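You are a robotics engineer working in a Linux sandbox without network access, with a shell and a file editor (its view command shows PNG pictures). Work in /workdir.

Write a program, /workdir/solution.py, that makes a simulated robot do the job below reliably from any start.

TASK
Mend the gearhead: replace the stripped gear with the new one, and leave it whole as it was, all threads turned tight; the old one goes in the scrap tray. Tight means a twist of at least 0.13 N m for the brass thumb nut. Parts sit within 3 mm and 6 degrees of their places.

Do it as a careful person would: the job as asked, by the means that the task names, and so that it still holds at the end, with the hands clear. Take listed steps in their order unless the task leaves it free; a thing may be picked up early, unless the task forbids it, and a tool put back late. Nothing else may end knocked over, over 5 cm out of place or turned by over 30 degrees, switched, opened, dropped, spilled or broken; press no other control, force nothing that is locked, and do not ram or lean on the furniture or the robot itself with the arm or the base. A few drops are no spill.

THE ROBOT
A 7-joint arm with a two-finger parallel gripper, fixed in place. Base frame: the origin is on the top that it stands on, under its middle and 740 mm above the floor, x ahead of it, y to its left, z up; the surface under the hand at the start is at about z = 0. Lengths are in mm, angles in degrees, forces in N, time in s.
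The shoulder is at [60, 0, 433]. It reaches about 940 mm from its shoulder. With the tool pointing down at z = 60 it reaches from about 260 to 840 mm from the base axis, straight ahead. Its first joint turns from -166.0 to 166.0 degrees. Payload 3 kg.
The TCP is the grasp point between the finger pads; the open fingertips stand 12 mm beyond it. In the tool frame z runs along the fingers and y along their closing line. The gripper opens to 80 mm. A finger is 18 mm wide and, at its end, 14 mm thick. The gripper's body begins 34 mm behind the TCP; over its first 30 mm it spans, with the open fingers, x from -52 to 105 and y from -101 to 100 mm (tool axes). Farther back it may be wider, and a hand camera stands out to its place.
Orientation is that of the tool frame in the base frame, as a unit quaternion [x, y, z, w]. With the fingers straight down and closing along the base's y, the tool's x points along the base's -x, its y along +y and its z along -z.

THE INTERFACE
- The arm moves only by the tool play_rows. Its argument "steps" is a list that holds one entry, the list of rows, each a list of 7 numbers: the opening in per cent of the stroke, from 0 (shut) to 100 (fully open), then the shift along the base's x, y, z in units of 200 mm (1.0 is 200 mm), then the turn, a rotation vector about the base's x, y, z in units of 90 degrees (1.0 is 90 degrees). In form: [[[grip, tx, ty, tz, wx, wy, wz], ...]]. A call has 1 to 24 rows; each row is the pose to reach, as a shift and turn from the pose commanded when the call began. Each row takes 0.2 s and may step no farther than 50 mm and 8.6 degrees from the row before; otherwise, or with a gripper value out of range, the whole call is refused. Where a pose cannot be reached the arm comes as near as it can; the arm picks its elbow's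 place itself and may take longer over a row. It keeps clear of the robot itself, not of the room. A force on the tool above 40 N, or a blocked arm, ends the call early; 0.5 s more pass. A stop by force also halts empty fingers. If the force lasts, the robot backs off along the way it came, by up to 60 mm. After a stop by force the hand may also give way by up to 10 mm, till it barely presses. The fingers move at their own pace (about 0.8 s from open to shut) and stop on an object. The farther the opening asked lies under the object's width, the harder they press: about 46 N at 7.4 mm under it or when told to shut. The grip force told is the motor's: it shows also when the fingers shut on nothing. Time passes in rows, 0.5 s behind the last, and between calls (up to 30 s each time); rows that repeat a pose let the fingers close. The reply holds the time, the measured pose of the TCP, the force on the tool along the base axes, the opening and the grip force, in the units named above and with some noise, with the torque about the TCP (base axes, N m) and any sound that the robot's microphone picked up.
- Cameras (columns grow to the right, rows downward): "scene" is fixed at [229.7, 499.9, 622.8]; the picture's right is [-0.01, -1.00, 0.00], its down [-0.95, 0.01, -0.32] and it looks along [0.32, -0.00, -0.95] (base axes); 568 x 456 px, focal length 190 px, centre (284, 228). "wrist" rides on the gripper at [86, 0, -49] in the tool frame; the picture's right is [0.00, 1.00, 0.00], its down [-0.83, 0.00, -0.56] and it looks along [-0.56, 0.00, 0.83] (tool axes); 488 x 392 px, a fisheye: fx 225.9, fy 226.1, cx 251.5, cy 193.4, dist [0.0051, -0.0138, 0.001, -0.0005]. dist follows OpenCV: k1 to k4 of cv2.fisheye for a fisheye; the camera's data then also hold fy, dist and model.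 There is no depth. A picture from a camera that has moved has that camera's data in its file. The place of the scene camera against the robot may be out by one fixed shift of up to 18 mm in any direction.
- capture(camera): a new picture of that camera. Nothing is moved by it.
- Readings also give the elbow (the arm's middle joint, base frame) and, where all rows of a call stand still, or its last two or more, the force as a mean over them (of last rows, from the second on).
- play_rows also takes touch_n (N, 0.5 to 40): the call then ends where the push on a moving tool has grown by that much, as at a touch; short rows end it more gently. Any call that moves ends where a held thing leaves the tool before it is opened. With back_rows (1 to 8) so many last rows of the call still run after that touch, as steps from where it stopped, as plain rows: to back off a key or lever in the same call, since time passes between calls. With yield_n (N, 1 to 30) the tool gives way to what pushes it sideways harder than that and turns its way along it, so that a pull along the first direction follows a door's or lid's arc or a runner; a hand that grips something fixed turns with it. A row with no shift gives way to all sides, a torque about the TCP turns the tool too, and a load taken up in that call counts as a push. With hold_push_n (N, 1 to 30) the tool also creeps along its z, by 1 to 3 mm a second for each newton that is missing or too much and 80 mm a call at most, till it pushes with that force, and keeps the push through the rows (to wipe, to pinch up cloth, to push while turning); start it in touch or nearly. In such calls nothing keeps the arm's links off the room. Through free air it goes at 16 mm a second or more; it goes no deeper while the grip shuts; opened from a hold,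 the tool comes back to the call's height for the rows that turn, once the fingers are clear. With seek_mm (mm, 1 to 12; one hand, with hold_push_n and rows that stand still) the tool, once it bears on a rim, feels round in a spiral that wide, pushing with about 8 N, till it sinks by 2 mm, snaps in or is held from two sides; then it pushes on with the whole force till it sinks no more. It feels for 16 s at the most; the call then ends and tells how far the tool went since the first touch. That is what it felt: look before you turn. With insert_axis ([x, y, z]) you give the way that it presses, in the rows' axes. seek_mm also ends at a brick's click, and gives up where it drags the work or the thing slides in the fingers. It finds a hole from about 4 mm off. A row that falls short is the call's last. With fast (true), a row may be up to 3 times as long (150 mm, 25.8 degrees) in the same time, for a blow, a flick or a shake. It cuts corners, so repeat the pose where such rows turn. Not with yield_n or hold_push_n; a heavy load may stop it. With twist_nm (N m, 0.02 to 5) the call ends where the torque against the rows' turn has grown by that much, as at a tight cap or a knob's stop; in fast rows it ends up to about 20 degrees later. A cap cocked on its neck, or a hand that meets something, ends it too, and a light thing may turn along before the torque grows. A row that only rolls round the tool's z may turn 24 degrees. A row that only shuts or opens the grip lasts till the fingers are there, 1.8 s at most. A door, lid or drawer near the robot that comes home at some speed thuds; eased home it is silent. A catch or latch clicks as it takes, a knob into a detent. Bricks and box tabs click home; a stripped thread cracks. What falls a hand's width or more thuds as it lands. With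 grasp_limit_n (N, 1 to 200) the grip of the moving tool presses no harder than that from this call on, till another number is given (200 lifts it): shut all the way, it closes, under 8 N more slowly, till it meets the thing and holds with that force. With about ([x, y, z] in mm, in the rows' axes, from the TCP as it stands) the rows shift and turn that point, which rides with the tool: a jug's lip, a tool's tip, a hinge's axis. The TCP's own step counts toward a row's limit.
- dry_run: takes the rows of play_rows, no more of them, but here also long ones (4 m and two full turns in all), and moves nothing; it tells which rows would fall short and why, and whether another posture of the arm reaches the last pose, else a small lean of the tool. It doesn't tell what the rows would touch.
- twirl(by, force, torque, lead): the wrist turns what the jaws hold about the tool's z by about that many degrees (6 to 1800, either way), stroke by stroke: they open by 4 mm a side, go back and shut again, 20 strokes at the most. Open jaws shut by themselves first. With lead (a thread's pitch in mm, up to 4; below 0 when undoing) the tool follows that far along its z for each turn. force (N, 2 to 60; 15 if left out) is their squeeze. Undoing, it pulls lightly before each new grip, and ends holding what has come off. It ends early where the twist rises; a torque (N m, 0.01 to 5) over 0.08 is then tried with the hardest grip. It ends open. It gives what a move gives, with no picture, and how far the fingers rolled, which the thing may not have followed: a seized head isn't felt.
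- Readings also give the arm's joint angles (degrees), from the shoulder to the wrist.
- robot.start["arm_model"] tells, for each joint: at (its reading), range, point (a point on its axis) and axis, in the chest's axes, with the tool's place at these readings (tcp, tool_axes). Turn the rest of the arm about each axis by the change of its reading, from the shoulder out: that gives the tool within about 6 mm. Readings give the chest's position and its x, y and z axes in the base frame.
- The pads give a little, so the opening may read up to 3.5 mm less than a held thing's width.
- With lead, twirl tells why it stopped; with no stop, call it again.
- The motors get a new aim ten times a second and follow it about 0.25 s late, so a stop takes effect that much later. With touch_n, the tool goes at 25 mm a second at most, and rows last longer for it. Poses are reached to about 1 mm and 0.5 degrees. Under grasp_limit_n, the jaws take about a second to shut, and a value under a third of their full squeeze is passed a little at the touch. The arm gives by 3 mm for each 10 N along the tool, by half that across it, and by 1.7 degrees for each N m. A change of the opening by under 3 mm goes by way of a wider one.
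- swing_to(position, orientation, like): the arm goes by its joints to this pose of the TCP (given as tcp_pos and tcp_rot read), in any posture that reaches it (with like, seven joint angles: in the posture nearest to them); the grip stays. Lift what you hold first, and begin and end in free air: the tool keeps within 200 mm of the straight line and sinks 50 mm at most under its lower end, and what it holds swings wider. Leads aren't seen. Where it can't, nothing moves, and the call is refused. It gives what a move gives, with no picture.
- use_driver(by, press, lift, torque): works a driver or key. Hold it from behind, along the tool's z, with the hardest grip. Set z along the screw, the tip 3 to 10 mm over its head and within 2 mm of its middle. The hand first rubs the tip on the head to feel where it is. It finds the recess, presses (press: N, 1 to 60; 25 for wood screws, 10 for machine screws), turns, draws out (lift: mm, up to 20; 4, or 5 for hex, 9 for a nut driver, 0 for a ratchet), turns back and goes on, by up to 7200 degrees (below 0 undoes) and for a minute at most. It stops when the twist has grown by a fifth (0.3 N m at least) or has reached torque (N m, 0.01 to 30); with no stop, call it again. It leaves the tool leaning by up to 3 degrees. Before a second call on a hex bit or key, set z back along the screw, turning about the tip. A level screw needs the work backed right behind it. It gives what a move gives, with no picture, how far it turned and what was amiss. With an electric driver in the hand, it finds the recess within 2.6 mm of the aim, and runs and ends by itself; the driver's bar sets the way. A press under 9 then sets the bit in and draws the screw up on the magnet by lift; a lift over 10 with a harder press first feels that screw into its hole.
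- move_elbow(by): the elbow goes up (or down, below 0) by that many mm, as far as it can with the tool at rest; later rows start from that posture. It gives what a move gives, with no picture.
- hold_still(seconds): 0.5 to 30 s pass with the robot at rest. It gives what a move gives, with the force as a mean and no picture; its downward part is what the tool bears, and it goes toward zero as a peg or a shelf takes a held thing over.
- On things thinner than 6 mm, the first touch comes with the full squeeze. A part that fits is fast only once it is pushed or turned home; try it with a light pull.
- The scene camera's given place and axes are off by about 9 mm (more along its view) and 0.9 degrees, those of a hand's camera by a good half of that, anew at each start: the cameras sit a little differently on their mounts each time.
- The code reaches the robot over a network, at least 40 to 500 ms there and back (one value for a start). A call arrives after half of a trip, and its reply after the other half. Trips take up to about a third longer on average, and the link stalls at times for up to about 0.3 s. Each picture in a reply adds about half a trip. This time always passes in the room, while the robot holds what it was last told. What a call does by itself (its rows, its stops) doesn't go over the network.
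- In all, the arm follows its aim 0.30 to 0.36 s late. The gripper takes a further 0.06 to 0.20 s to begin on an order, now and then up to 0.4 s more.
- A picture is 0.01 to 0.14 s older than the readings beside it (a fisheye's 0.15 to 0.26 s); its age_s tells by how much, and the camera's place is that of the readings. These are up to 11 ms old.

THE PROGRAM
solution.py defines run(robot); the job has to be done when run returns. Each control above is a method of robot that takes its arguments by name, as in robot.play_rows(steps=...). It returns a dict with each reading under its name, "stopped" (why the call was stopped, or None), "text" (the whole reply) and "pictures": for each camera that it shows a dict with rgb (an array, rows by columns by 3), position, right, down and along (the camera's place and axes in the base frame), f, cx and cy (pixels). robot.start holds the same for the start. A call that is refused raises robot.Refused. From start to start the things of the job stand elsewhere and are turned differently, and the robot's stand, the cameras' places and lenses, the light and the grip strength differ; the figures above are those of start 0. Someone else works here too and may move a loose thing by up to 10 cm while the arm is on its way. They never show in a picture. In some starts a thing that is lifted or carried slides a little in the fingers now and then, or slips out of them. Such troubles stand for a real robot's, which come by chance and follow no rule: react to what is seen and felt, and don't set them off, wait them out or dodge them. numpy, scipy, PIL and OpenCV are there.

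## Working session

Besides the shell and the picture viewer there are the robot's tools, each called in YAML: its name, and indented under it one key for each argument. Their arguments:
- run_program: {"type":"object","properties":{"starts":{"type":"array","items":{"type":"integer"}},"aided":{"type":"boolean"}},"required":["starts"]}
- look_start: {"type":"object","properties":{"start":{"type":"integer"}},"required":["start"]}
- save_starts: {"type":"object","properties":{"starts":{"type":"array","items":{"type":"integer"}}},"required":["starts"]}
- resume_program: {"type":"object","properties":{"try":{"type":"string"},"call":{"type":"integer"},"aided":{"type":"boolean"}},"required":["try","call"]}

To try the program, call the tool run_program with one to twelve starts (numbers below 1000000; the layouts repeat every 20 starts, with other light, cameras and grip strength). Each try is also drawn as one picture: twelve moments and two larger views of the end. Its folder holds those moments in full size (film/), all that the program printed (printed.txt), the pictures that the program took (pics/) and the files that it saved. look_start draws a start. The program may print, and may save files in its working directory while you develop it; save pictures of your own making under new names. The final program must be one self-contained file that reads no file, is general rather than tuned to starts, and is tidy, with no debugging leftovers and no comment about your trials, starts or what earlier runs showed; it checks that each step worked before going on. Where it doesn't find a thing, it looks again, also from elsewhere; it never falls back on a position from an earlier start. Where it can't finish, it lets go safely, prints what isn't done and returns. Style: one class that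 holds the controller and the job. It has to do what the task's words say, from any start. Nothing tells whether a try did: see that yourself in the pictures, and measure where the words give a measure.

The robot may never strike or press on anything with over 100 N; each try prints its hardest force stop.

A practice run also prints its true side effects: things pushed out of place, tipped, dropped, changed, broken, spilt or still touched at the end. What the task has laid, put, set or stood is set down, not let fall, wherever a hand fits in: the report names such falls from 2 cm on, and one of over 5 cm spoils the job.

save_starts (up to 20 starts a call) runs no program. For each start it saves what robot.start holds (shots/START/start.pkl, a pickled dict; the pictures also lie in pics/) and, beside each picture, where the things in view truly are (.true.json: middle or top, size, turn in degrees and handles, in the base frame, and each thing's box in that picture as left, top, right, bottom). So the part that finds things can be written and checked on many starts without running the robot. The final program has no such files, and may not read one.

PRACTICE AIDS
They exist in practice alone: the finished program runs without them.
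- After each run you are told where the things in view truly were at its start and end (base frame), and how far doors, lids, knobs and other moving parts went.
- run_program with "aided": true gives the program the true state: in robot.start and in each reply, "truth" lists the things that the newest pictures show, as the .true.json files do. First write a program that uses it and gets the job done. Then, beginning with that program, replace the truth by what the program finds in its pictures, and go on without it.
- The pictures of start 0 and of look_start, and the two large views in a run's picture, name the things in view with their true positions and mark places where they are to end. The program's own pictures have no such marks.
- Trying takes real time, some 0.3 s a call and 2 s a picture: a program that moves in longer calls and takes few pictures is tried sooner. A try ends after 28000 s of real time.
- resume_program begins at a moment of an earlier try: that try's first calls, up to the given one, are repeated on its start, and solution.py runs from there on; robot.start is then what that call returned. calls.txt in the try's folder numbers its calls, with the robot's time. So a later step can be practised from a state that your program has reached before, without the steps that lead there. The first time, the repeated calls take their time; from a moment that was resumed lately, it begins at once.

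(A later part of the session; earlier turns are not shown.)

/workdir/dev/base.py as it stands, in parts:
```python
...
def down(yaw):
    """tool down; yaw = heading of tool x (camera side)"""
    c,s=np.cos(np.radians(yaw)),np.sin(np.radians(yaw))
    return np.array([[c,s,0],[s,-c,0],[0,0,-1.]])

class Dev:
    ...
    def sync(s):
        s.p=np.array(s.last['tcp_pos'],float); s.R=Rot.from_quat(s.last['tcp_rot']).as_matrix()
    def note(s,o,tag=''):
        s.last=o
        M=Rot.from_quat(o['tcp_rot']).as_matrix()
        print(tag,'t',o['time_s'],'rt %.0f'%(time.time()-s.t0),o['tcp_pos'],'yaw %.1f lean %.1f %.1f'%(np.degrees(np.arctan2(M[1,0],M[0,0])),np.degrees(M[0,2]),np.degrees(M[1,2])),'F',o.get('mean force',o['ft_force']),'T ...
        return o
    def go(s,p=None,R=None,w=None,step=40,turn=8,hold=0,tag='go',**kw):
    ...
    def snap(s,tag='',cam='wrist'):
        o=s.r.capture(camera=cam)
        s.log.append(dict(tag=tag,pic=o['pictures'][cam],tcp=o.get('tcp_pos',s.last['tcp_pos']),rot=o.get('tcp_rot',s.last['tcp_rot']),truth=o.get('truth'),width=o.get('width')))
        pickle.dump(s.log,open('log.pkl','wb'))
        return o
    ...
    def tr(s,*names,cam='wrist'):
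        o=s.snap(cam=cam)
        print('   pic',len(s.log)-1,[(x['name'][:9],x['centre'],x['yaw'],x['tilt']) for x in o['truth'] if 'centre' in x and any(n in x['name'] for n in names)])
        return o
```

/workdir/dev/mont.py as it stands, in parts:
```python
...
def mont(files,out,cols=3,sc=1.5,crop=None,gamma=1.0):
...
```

View /workdir/z.png

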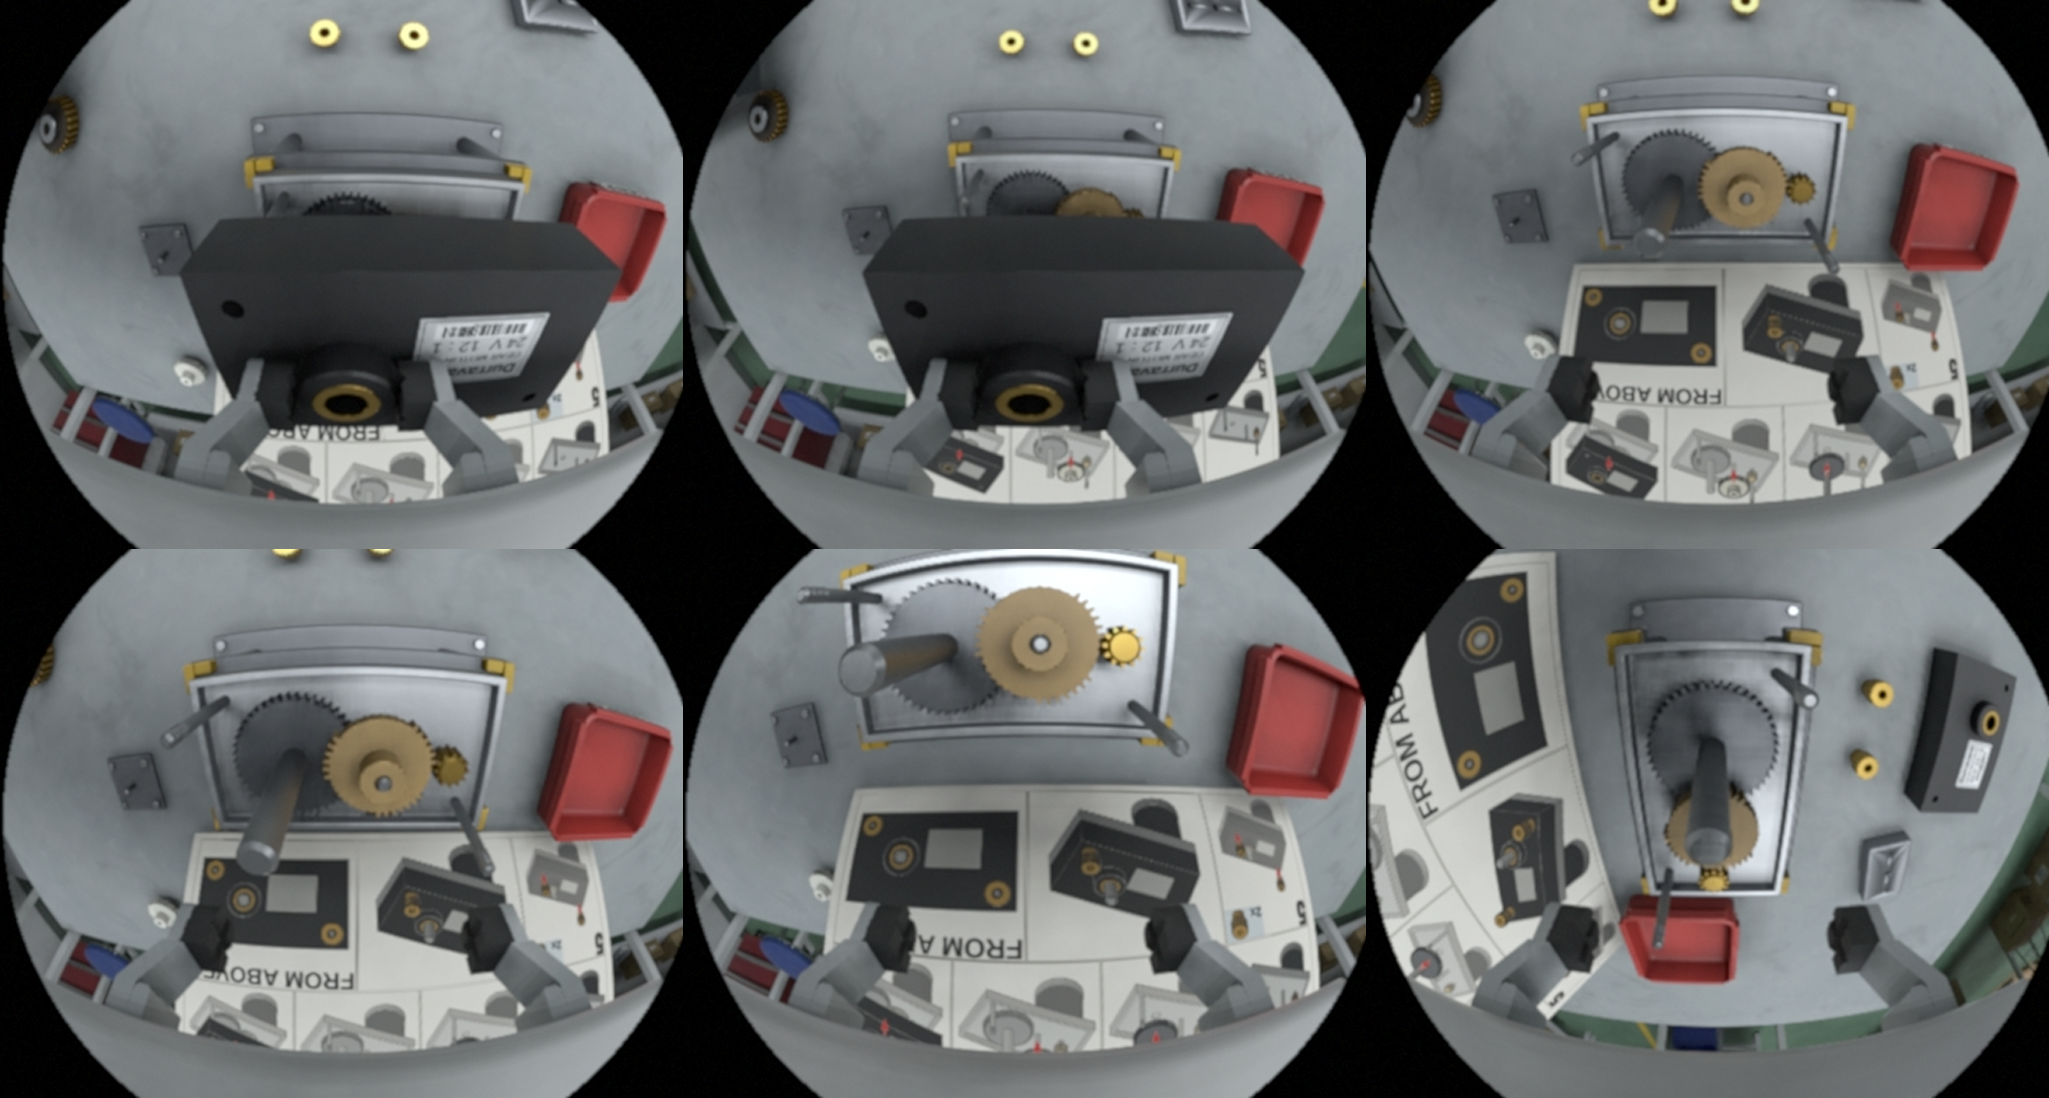

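View /workdir/z2.png

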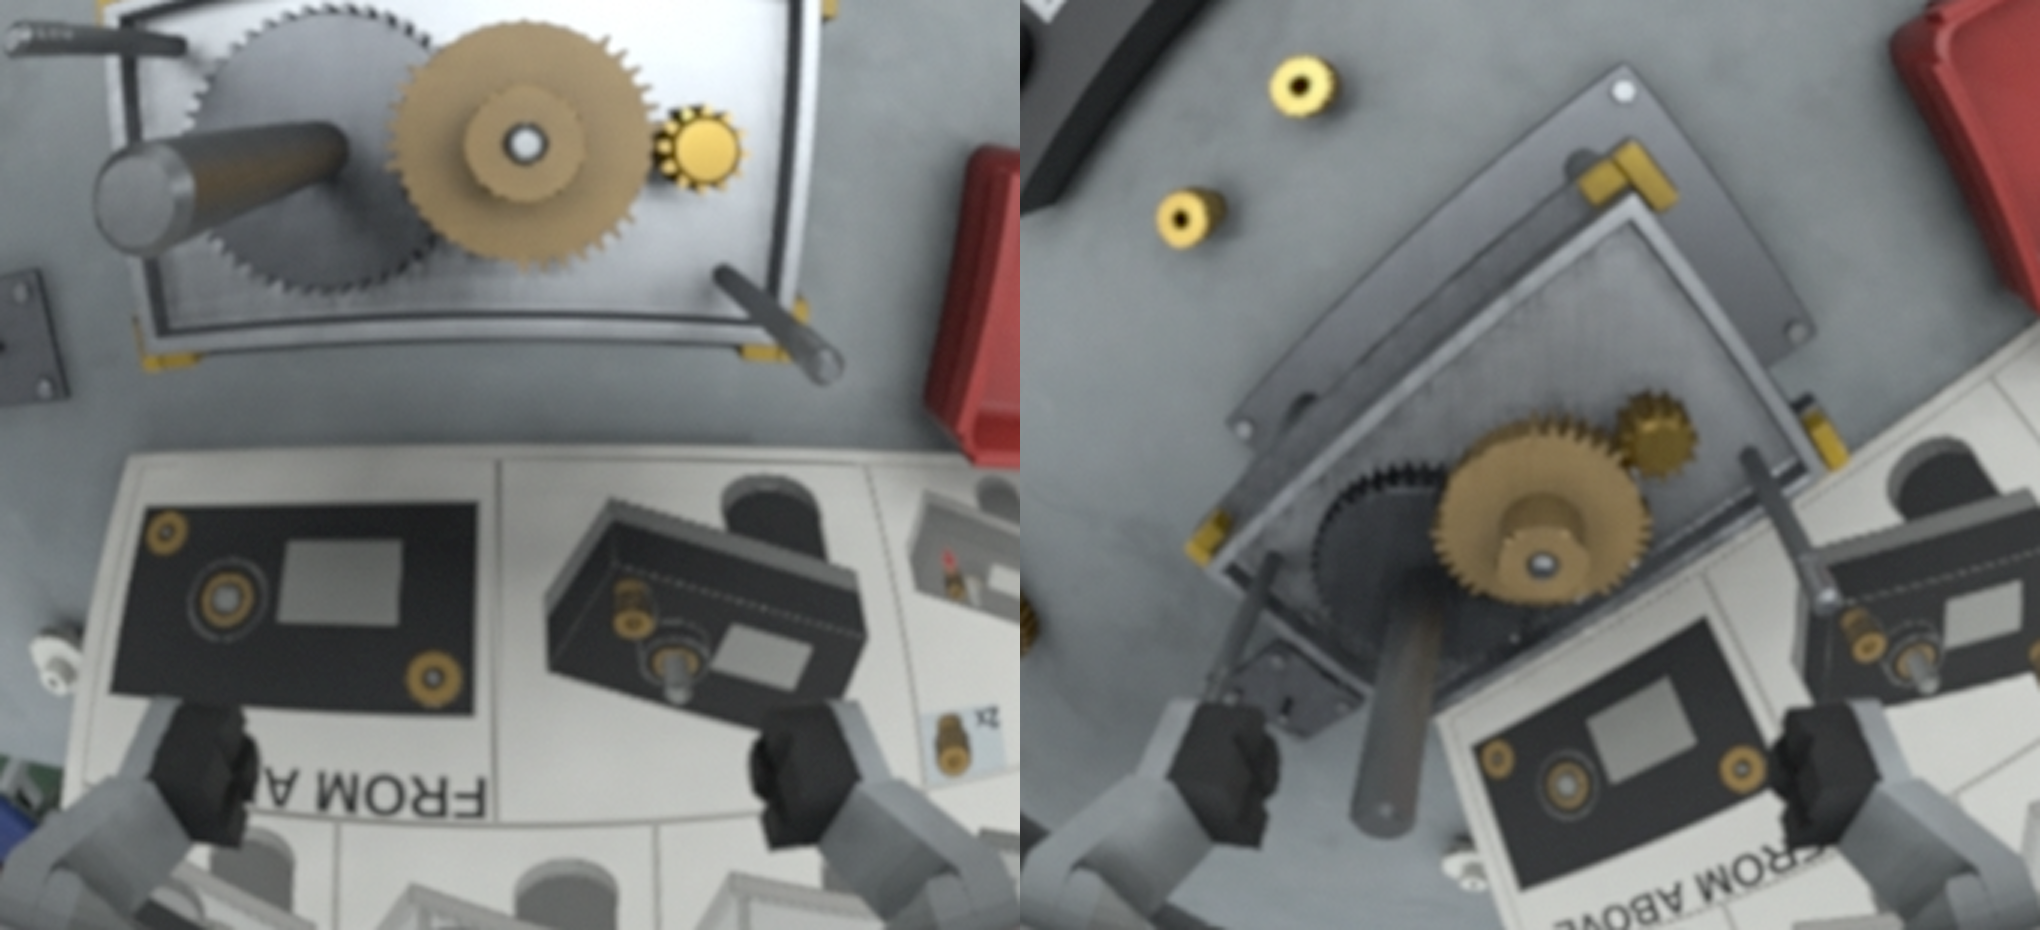

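```bash
cd /workdir; cat > dev/e5.py <<'EOF'
def run(robot):
    d=Dev(robot)
    a=np.radians(50); 
    for el,roll,w in ((25,0,80),(25,90,80),(25,90,20),(25,180,20),(25,-90,20)):
        e=np.radians(el)
        z=np.array([np.cos(a)*np.cos(e),np.sin(a)*np.cos(e),-np.sin(e)])
        y=np.array([-np.sin(a),np.cos(a),0]); x=np.cross(y,z)
        R=np.array([x,y,z]).T@Rot.from_euler('z',roll,degrees=True).as_matrix()
        p=np.array([290,500,440])+z*20
        try:
            d.note(robot.swing_to(position=list(map(float,p)),orientation=list(map(float,Rot.from_matrix(R).as_quat()))),'swing'); d.sync()
        except robot.Refused as ex:
            print(ex); continue
        print(d.last['joint angles'])
        d.go(w=w,hold=4); d.snap(cam='scene'); d.snap()
EOF
cat dev/base.py dev/e5.py > solution.py
```

```text
(no output)
```

run_program:
  starts: [0]
  aided: true

```text
start 0: the program ran to its end; ended at 32 s after 20 calls; force stops 0; side effects: none; picture: runs/007_start0/film.png
truly, at the start (base frame, mm): steel output gear middle [270.0, 457.0, 134.0], turned -90.0 degrees; new gear middle [509.0, 240.0, 17.0], turned -29.0 degrees; gearhead cover middle [270.0, 480.0, 130.0], turned -90.0 degrees; brass thumb nut middle [297.0, 536.0, 153.0], turned -90.0 degrees; brass thumb nut middle [243.0, 424.0, 153.0], turned -90.0 degrees; scrap tray top [310.0, 730.0, 4.0], turned -90.0 degrees; gearhead case middle [270.0, 480.0, 83.0], turned -90.0 degrees; mounting block middle [90.0, 620.0, 10.0], turned -77.0 degrees; leaflet middle [483.0, 536.0, 133.0], turned -90.0 degrees; scrap tray middle [310.0, 730.0, 20.0], turned -90.0 degrees
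truly, at the end (base frame, mm): steel output gear middle [270.0, 457.0, 134.0], turned -90.0 degrees; gearhead cover middle [270.0, 480.0, 130.0], turned -90.0 degrees; brass thumb nut middle [297.0, 536.0, 153.0], turned -90.0 degrees; scrap tray top [310.0, 730.0, 4.0], turned -90.0 degrees; gearhead case middle [270.0, 480.0, 83.0], turned -90.0 degrees; leaflet middle [483.0, 536.0, 133.0], turned -90.0 degrees
swing t 4.2 rt 3 [301.9, 514.1, 431.7] yaw -130.1 lean 33.4 39.8 F [-0.2, -0.1, 1.1] T [0.01, -0.02, -0.03] w 79.6 0.1 j3,7 -78.4 95.9  
[150.8, -60.3, -78.4, 143.5, -133.8, 59.1, 95.9]
go t 6.1 rt 4 [302.0, 514.1, 431.9] yaw -130.2 lean 33.5 39.7 F [0.18, 0.06, -0.14] T [-0.01, -0.01, 0.01] w 79.6 0.1 j3,7 -78.4 95.8  
swing t 13.2 rt 12 [301.7, 514.1, 431.4] yaw 140.0 lean 33.2 39.8 F [-0.2, -0.5, 0.7] T [-0.01, 0.04, 0.01] w 79.6 0.0 j3,7 -45.8 -135.1  
[109.8, -9.0, -45.8, 135.6, -132.5, 21.6, -135.1]
go t 15.1 rt 14 [301.8, 513.9, 431.8] yaw 139.9 lean 33.4 39.7 F [-0.13, -0.2, 0.21] T [-0.01, 0.02, 0.0] w 79.6 0.0 j3,7 -45.8 -135.2  
swing t 16.9 rt 19 [301.8, 513.9, 431.8] yaw 139.9 lean 33.4 39.7 F [-0.7, -0.7, -0.6] T [0.01, 0.0, 0.03] w 79.6 0.0 j3,7 -45.8 -135.2  
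[109.8, -9.0, -45.8, 135.7, -132.4, 21.6, -135.2]
go t 19.4 rt 20 [301.8, 514.0, 431.8] yaw 139.9 lean 33.4 39.7 F [0.0, -0.1, 0.08] T [0.01, 0.01, -0.01] w 19.4 0.1 j3,7 -45.8 -135.2  
swing t 23.2 rt 25 [301.7, 513.8, 431.8] yaw 49.6 lean 33.5 39.6 F [0.1, 0.8, -0.1] T [0.0, 0.02, 0.02] w 19.4 0.1 j3,7 -53.9 -47.9  
[118.3, -11.1, -53.9, 136.3, -131.4, 23.5, -47.9]
go t 25.1 rt 26 [301.8, 513.8, 431.8] yaw 49.8 lean 33.4 39.7 F [0.03, -0.02, 0.01] T [-0.01, -0.03, -0.02] w 19.4 0.0 j3,7 -53.9 -47.9  
swing t 28.8 rt 32 [301.8, 513.9, 431.7] yaw -39.9 lean 33.4 39.8 F [-0.3, 0.3, 0.1] T [0.02, 0.01, 0.02] w 19.4 0.2 j3,7 -67.1 34.9  
[132.8, -18.2, -67.1, 137.8, -130.3, 29.1, 34.9]
go t 30.8 rt 33 [301.8, 513.9, 431.7] yaw -39.9 lean 33.4 39.8 F [-0.01, 0.24, 0.09] T [-0.01, -0.02, -0.04] w 19.4 0.0 j3,7 -67.1 34.8
```

```bash
cd /workdir; r=$(ls -d runs/*|tail -1); cat $r/printed.txt | cut -c1-300; python3 - <<'EOF'
import sys,pickle,cv2,glob
sys.path.insert(0,'dev'); from mont import mont
r=sorted(glob.glob('runs/*'))[-1]
mont(sorted(glob.glob(r+'/pics/*scene.png'))[1:],'z.png',3,1.2)
EOF
```

```text
swing t 4.2 rt 3 [301.9, 514.1, 431.7] yaw -130.1 lean 33.4 39.8 F [-0.2, -0.1, 1.1] T [0.01, -0.02, -0.03] w 79.6 0.1 j3,7 -78.4 95.9  
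[150.8, -60.3, -78.4, 143.5, -133.8, 59.1, 95.9]
go t 6.1 rt 4 [302.0, 514.1, 431.9] yaw -130.2 lean 33.5 39.7 F [0.18, 0.06, -0.14] T [-0.01, -0.01, 0.01] w 79.6 0.1 j3,7 -78.4 95.8  
swing t 13.2 rt 12 [301.7, 514.1, 431.4] yaw 140.0 lean 33.2 39.8 F [-0.2, -0.5, 0.7] T [-0.01, 0.04, 0.01] w 79.6 0.0 j3,7 -45.8 -135.1  
[109.8, -9.0, -45.8, 135.6, -132.5, 21.6, -135.1]
go t 15.1 rt 14 [301.8, 513.9, 431.8] yaw 139.9 lean 33.4 39.7 F [-0.13, -0.2, 0.21] T [-0.01, 0.02, 0.0] w 79.6 0.0 j3,7 -45.8 -135.2  
swing t 16.9 rt 19 [301.8, 513.9, 431.8] yaw 139.9 lean 33.4 39.7 F [-0.7, -0.7, -0.6] T [0.01, 0.0, 0.03] w 79.6 0.0 j3,7 -45.8 -135.2  
[109.8, -9.0, -45.8, 135.7, -132.4, 21.6, -135.2]
go t 19.4 rt 20 [301.8, 514.0, 431.8] yaw 139.9 lean 33.4 39.7 F [0.0, -0.1, 0.08] T [0.01, 0.01, -0.01] w 19.4 0.1 j3,7 -45.8 -135.2  
swing t 23.2 rt 25 [301.7, 513.8, 431.8] yaw 49.6 lean 33.5 39.6 F [0.1, 0.8, -0.1] T [0.0, 0.02, 0.02] w 19.4 0.1 j3,7 -53.9 -47.9  
[118.3, -11.1, -53.9, 136.3, -131.4, 23.5, -47.9]
go t 25.1 rt 26 [301.8, 513.8, 431.8] yaw 49.8 lean 33.4 39.7 F [0.03, -0.02, 0.01] T [-0.01, -0.03, -0.02] w 19.4 0.0 j3,7 -53.9 -47.9  
swing t 28.8 rt 32 [301.8, 513.9, 431.7] yaw -39.9 lean 33.4 39.8 F [-0.3, 0.3, 0.1] T [0.02, 0.01, 0.02] w 19.4 0.2 j3,7 -67.1 34.9  
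[132.8, -18.2, -67.1, 137.8, -130.3, 29.1, 34.9]
go t 30.8 rt 33 [301.8, 513.9, 431.7] yaw -39.9 lean 33.4 39.8 F [-0.01, 0.24, 0.09] T [-0.01, -0.02, -0.04] w 19.4 0.0 j3,7 -67.1 34.8  
```

View /workdir/z.png

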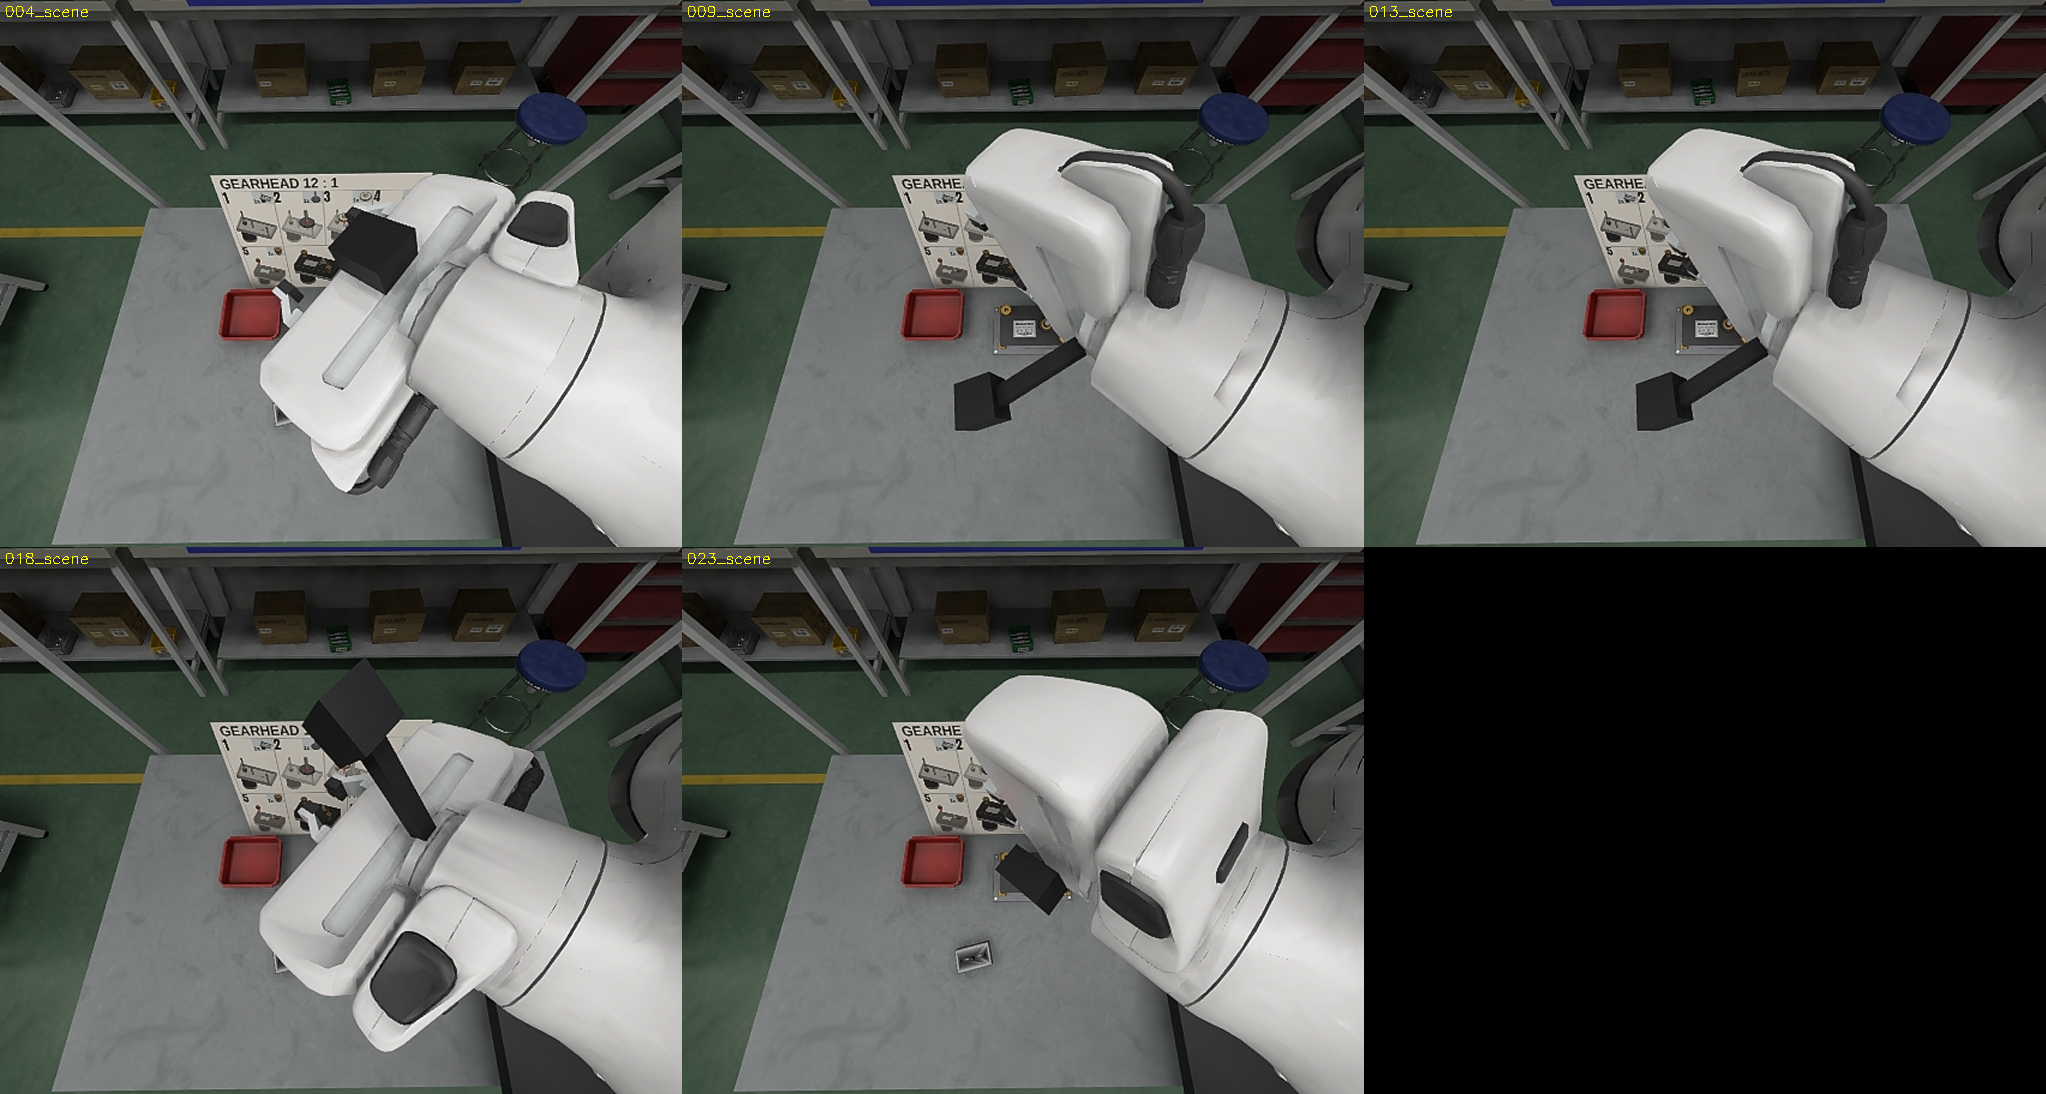

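```bash
cd /workdir; tail -3 runs/006_start0/calls.txt; cat >> dev/base.py <<'EOF'
    def fine(s,p,n=2,**kw):
        p=np.array(p,float)
        s.go(p,hold=2,**kw)
        for i in range(n):
            e=p-s.last['tcp_pos']
            if np.abs(e).max()<0.25: break
            s.go(s.p+e,hold=2,tag='fine')
EOF
cat > dev/e6.py <<'EOF'
def run(robot):
    d=Dev(robot)
    R=down(270)
    d.go([270,490,200],R,w=80,hold=2)
    for s in (22,26,30,36,-22,-26,-30,-36):
        d.go([271,456+s,150],hold=1); 
        d.go([271,456+s,124],touch_n=3,step=3,tag='probe %d'%s)
        d.go([271,456+s,150])
        if s==36: d.go([271,456+s,200]); d.go([271,456-22,200])
    d.go([271,456+s,200])
    d.go([270,493,200],w=34)
    d.fine([270,493,150]); d.tr('gear')
    d.go([270,493,133],touch_n=3,step=3); d.tr('gear')
    d.go(w=0,hold=3,grasp_limit_n=25); d.tr('gear')
    d.go([270,493,175],touch_n=8,step=3); d.tr('gear')
    d.go([270,493,230])
    d.go([300,480,215],down(180),hold=2); d.tr('gear')
    d.go([350,490,190],down(180),hold=2); d.tr('gear')
    d.go([270,493,230])
    d.go([310,730,230],hold=2); d.tr('gear')
    d.go([310,730,55],hold=2)
    d.go([310,730,25],touch_n=3,step=3)
    d.go(w=34,hold=2)
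    d.go([310,730,100],hold=2); d.tr('gear')
    d.go([310,730,300])
    d.go([330,240,300]); d.go([509,240,200],down(270-20),hold=2); d.tr('gear')
    d.fine([509,240,55]); d.tr('gear')
    d.go([509,240,35],touch_n=3,step=3)
    d.go(w=0,hold=3,grasp_limit_n=25); d.tr('gear')
    d.go([509,240,100],hold=2); d.tr('gear')
    d.go([330,240,250]); d.go([270,493,230],down(270))
    d.fine([270,493,175]); d.tr('gear')
    d.go(d.p-[0,0,45],touch_n=3,step=2); d.tr('gear')
EOF
cat dev/base.py dev/e6.py > solution.py
```

```text
92 234.7 s capture
93 239.5 s play_rows
94 239.7 s capture
```

resume_program:
  try: "006_start0"
  call: 93
  aided: true

```text
start 0: the program ran to its end; ended at 354 s after 73 calls; force stops 0; side effects: rw gear is still touched; picture: runs/008_start0/film.png
truly, at the start (base frame, mm): steel output gear middle [270.0, 457.0, 134.0], turned -90.0 degrees; new gear middle [509.0, 240.0, 17.0], turned -29.0 degrees; gearhead cover middle [270.0, 480.0, 130.0], turned -90.0 degrees; brass thumb nut middle [297.0, 536.0, 153.0], turned -90.0 degrees; brass thumb nut middle [243.0, 424.0, 153.0], turned -90.0 degrees; scrap tray top [310.0, 730.0, 4.0], turned -90.0 degrees; gearhead case middle [270.0, 480.0, 83.0], turned -90.0 degrees; mounting block middle [90.0, 620.0, 10.0], turned -77.0 degrees; leaflet middle [483.0, 536.0, 133.0], turned -90.0 degrees; scrap tray middle [310.0, 730.0, 20.0], turned -90.0 degrees
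truly, at the end (base frame, mm): steel output gear middle [270.0, 456.0, 134.0], turned -89.0 degrees; new gear middle [270.0, 494.0, 127.0], turned -9.0 degrees; gearhead cover middle [52.0, 463.0, 24.0], turned -90.0 degrees; brass thumb nut middle [150.0, 500.0, 12.0], turned -72.0 degrees; brass thumb nut middle [149.0, 440.0, 12.0], turned -72.0 degrees; stripped gear middle [312.0, 729.0, 21.0], turned -180.0 degrees; scrap tray top [310.0, 730.0, 4.0], turned -90.0 degrees; gearhead case middle [270.0, 480.0, 83.0], turned -90.0 degrees; leaflet middle [483.0, 536.0, 133.0], turned -90.0 degrees; mounting block middle [90.0, 620.0, 10.0], turned -77.0 degrees; scrap tray middle [310.0, 730.0, 20.0], turned -90.0 degrees; dirty worm wheel middle [170.0, 160.0, 14.0], turned -77.0 degrees
3 [509.0, 239.7, 55.2] yaw -110.4 lean 0.1 -0.1 F [-0.13, 0.12, -0.02] T [0.01, -0.01, 0.01] w 33.7 0.0 j3,7 -3.8 -50.4  
   pic 9 [('steel out', [271.0, 456.0, 134.0], -89.0, 0), ('new gear', [509.0, 240.0, 17.0], -29.0, 0), ('gearhead ', [52.0, 463.0, 24.0], -90.0, 0), ('gearhead ', [270.0, 480.0, 83.0], -90.0, 0)]
go t 334.8 rt 116 [509.1, 240.4, 34.8] yaw -110.4 lean 0.1 -0.1 F [0.7, 0.0, -0.3] T [-0.03, -0.01, -0.06] w 33.7 0.1 j3,7 -3.1 -50.4  
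go t 337.4 rt 119 [509.1, 240.3, 34.6] yaw -110.4 lean 0.1 -0.1 F [0.06, -0.01, 0.21] T [0.02, 0.01, -0.01] w 17.2 21.5 j3,7 -3.0 -50.4  
   pic 10 [('steel out', [271.0, 456.0, 134.0], -89.0, 0), ('new gear', [509.0, 240.0, 17.0], -29.0, 0), ('gearhead ', [52.0, 463.0, 24.0], -90.0, 0), ('gearhead ', [270.0, 480.0, 83.0], -90.0, 0)]
go t 339.5 rt 122 [509.1, 240.0, 99.8] yaw -110.4 lean 0.1 -0.1 F [-0.44, -0.33, 0.36] T [0.02, 0.0, 0.01] w 17.2 21.8 j3,7 -5.3 -48.9  
   pic 11 [('steel out', [271.0, 456.0, 134.0], -89.0, 0), ('new gear', [509.0, 240.0, 82.0], -29.0, 0), ('gearhead ', [52.0, 463.0, 24.0], -90.0, 0), ('stripped ', [312.0, 729.0, 21.0], -180.0, 0), ('gearhead ', [270.0, 480.0, 83.0], -90.0, 0)]
go t 342.0 rt 127 [328.7, 239.2, 248.9] yaw -110.4 lean 0.1 -0.1 F [-0.2, -0.3, -0.2] T [0.0, 0.02, -0.01] w 17.2 21.4 j3,7 -9.3 -25.0  
go t 344.3 rt 129 [268.9, 491.6, 230.5] yaw -90.3 lean 0.2 -0.2 F [0.7, 0.3, -0.4] T [-0.01, 0.01, -0.02] w 17.2 21.7 j3,7 1.8 -21.7  
go t 345.9 rt 131 [270.4, 492.7, 174.2] yaw -90.4 lean 0.2 -0.1 F [0.32, -0.01, -0.57] T [-0.01, -0.01, 0.0] w 17.2 21.1 j3,7 1.9 -21.1  
fine t 347.5 rt 133 [269.4, 492.5, 175.3] yaw -90.4 lean 0.2 -0.1 F [0.17, -0.07, -0.4] T [0.02, -0.02, 0.01] w 17.2 21.4 j3,7 1.9 -21.0  
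fine t 348.9 rt 135 [270.0, 493.5, 175.2] yaw -90.4 lean 0.2 -0.1 F [0.1, 0.22, -0.03] T [0.01, 0.01, 0.02] w 17.2 22.0 j3,7 1.9 -21.0  
   pic 12 [('steel out', [271.0, 456.0, 134.0], -89.0, 0), ('new gear', [270.0, 493.0, 158.0], -9.0, 0), ('gearhead ', [52.0, 463.0, 24.0], -90.0, 0), ('gearhead ', [270.0, 480.0, 83.0], -90.0, 0)]
go t 353.7 rt 142 [270.0, 494.1, 144.4] yaw -90.3 lean 0.2 -0.1 F [1.3, 1.3, 0.0] T [-0.04, -0.01, 0.03] w 17.2 21.9 j3,7 1.9 -20.5 stopped in row 19: the force on the tool changed by as much as was asked; the commanded pose now lies on the r 
   pic 13 [('steel out', [270.0, 456.0, 134.0], -89.0, 0), ('new gear', [270.0, 494.0, 127.0], -9.0, 0), ('gearhead ', [52.0, 463.0, 24.0], -90.0, 0), ('gearhead ', [270.0, 480.0, 83.0], -90.0, 0)]
```

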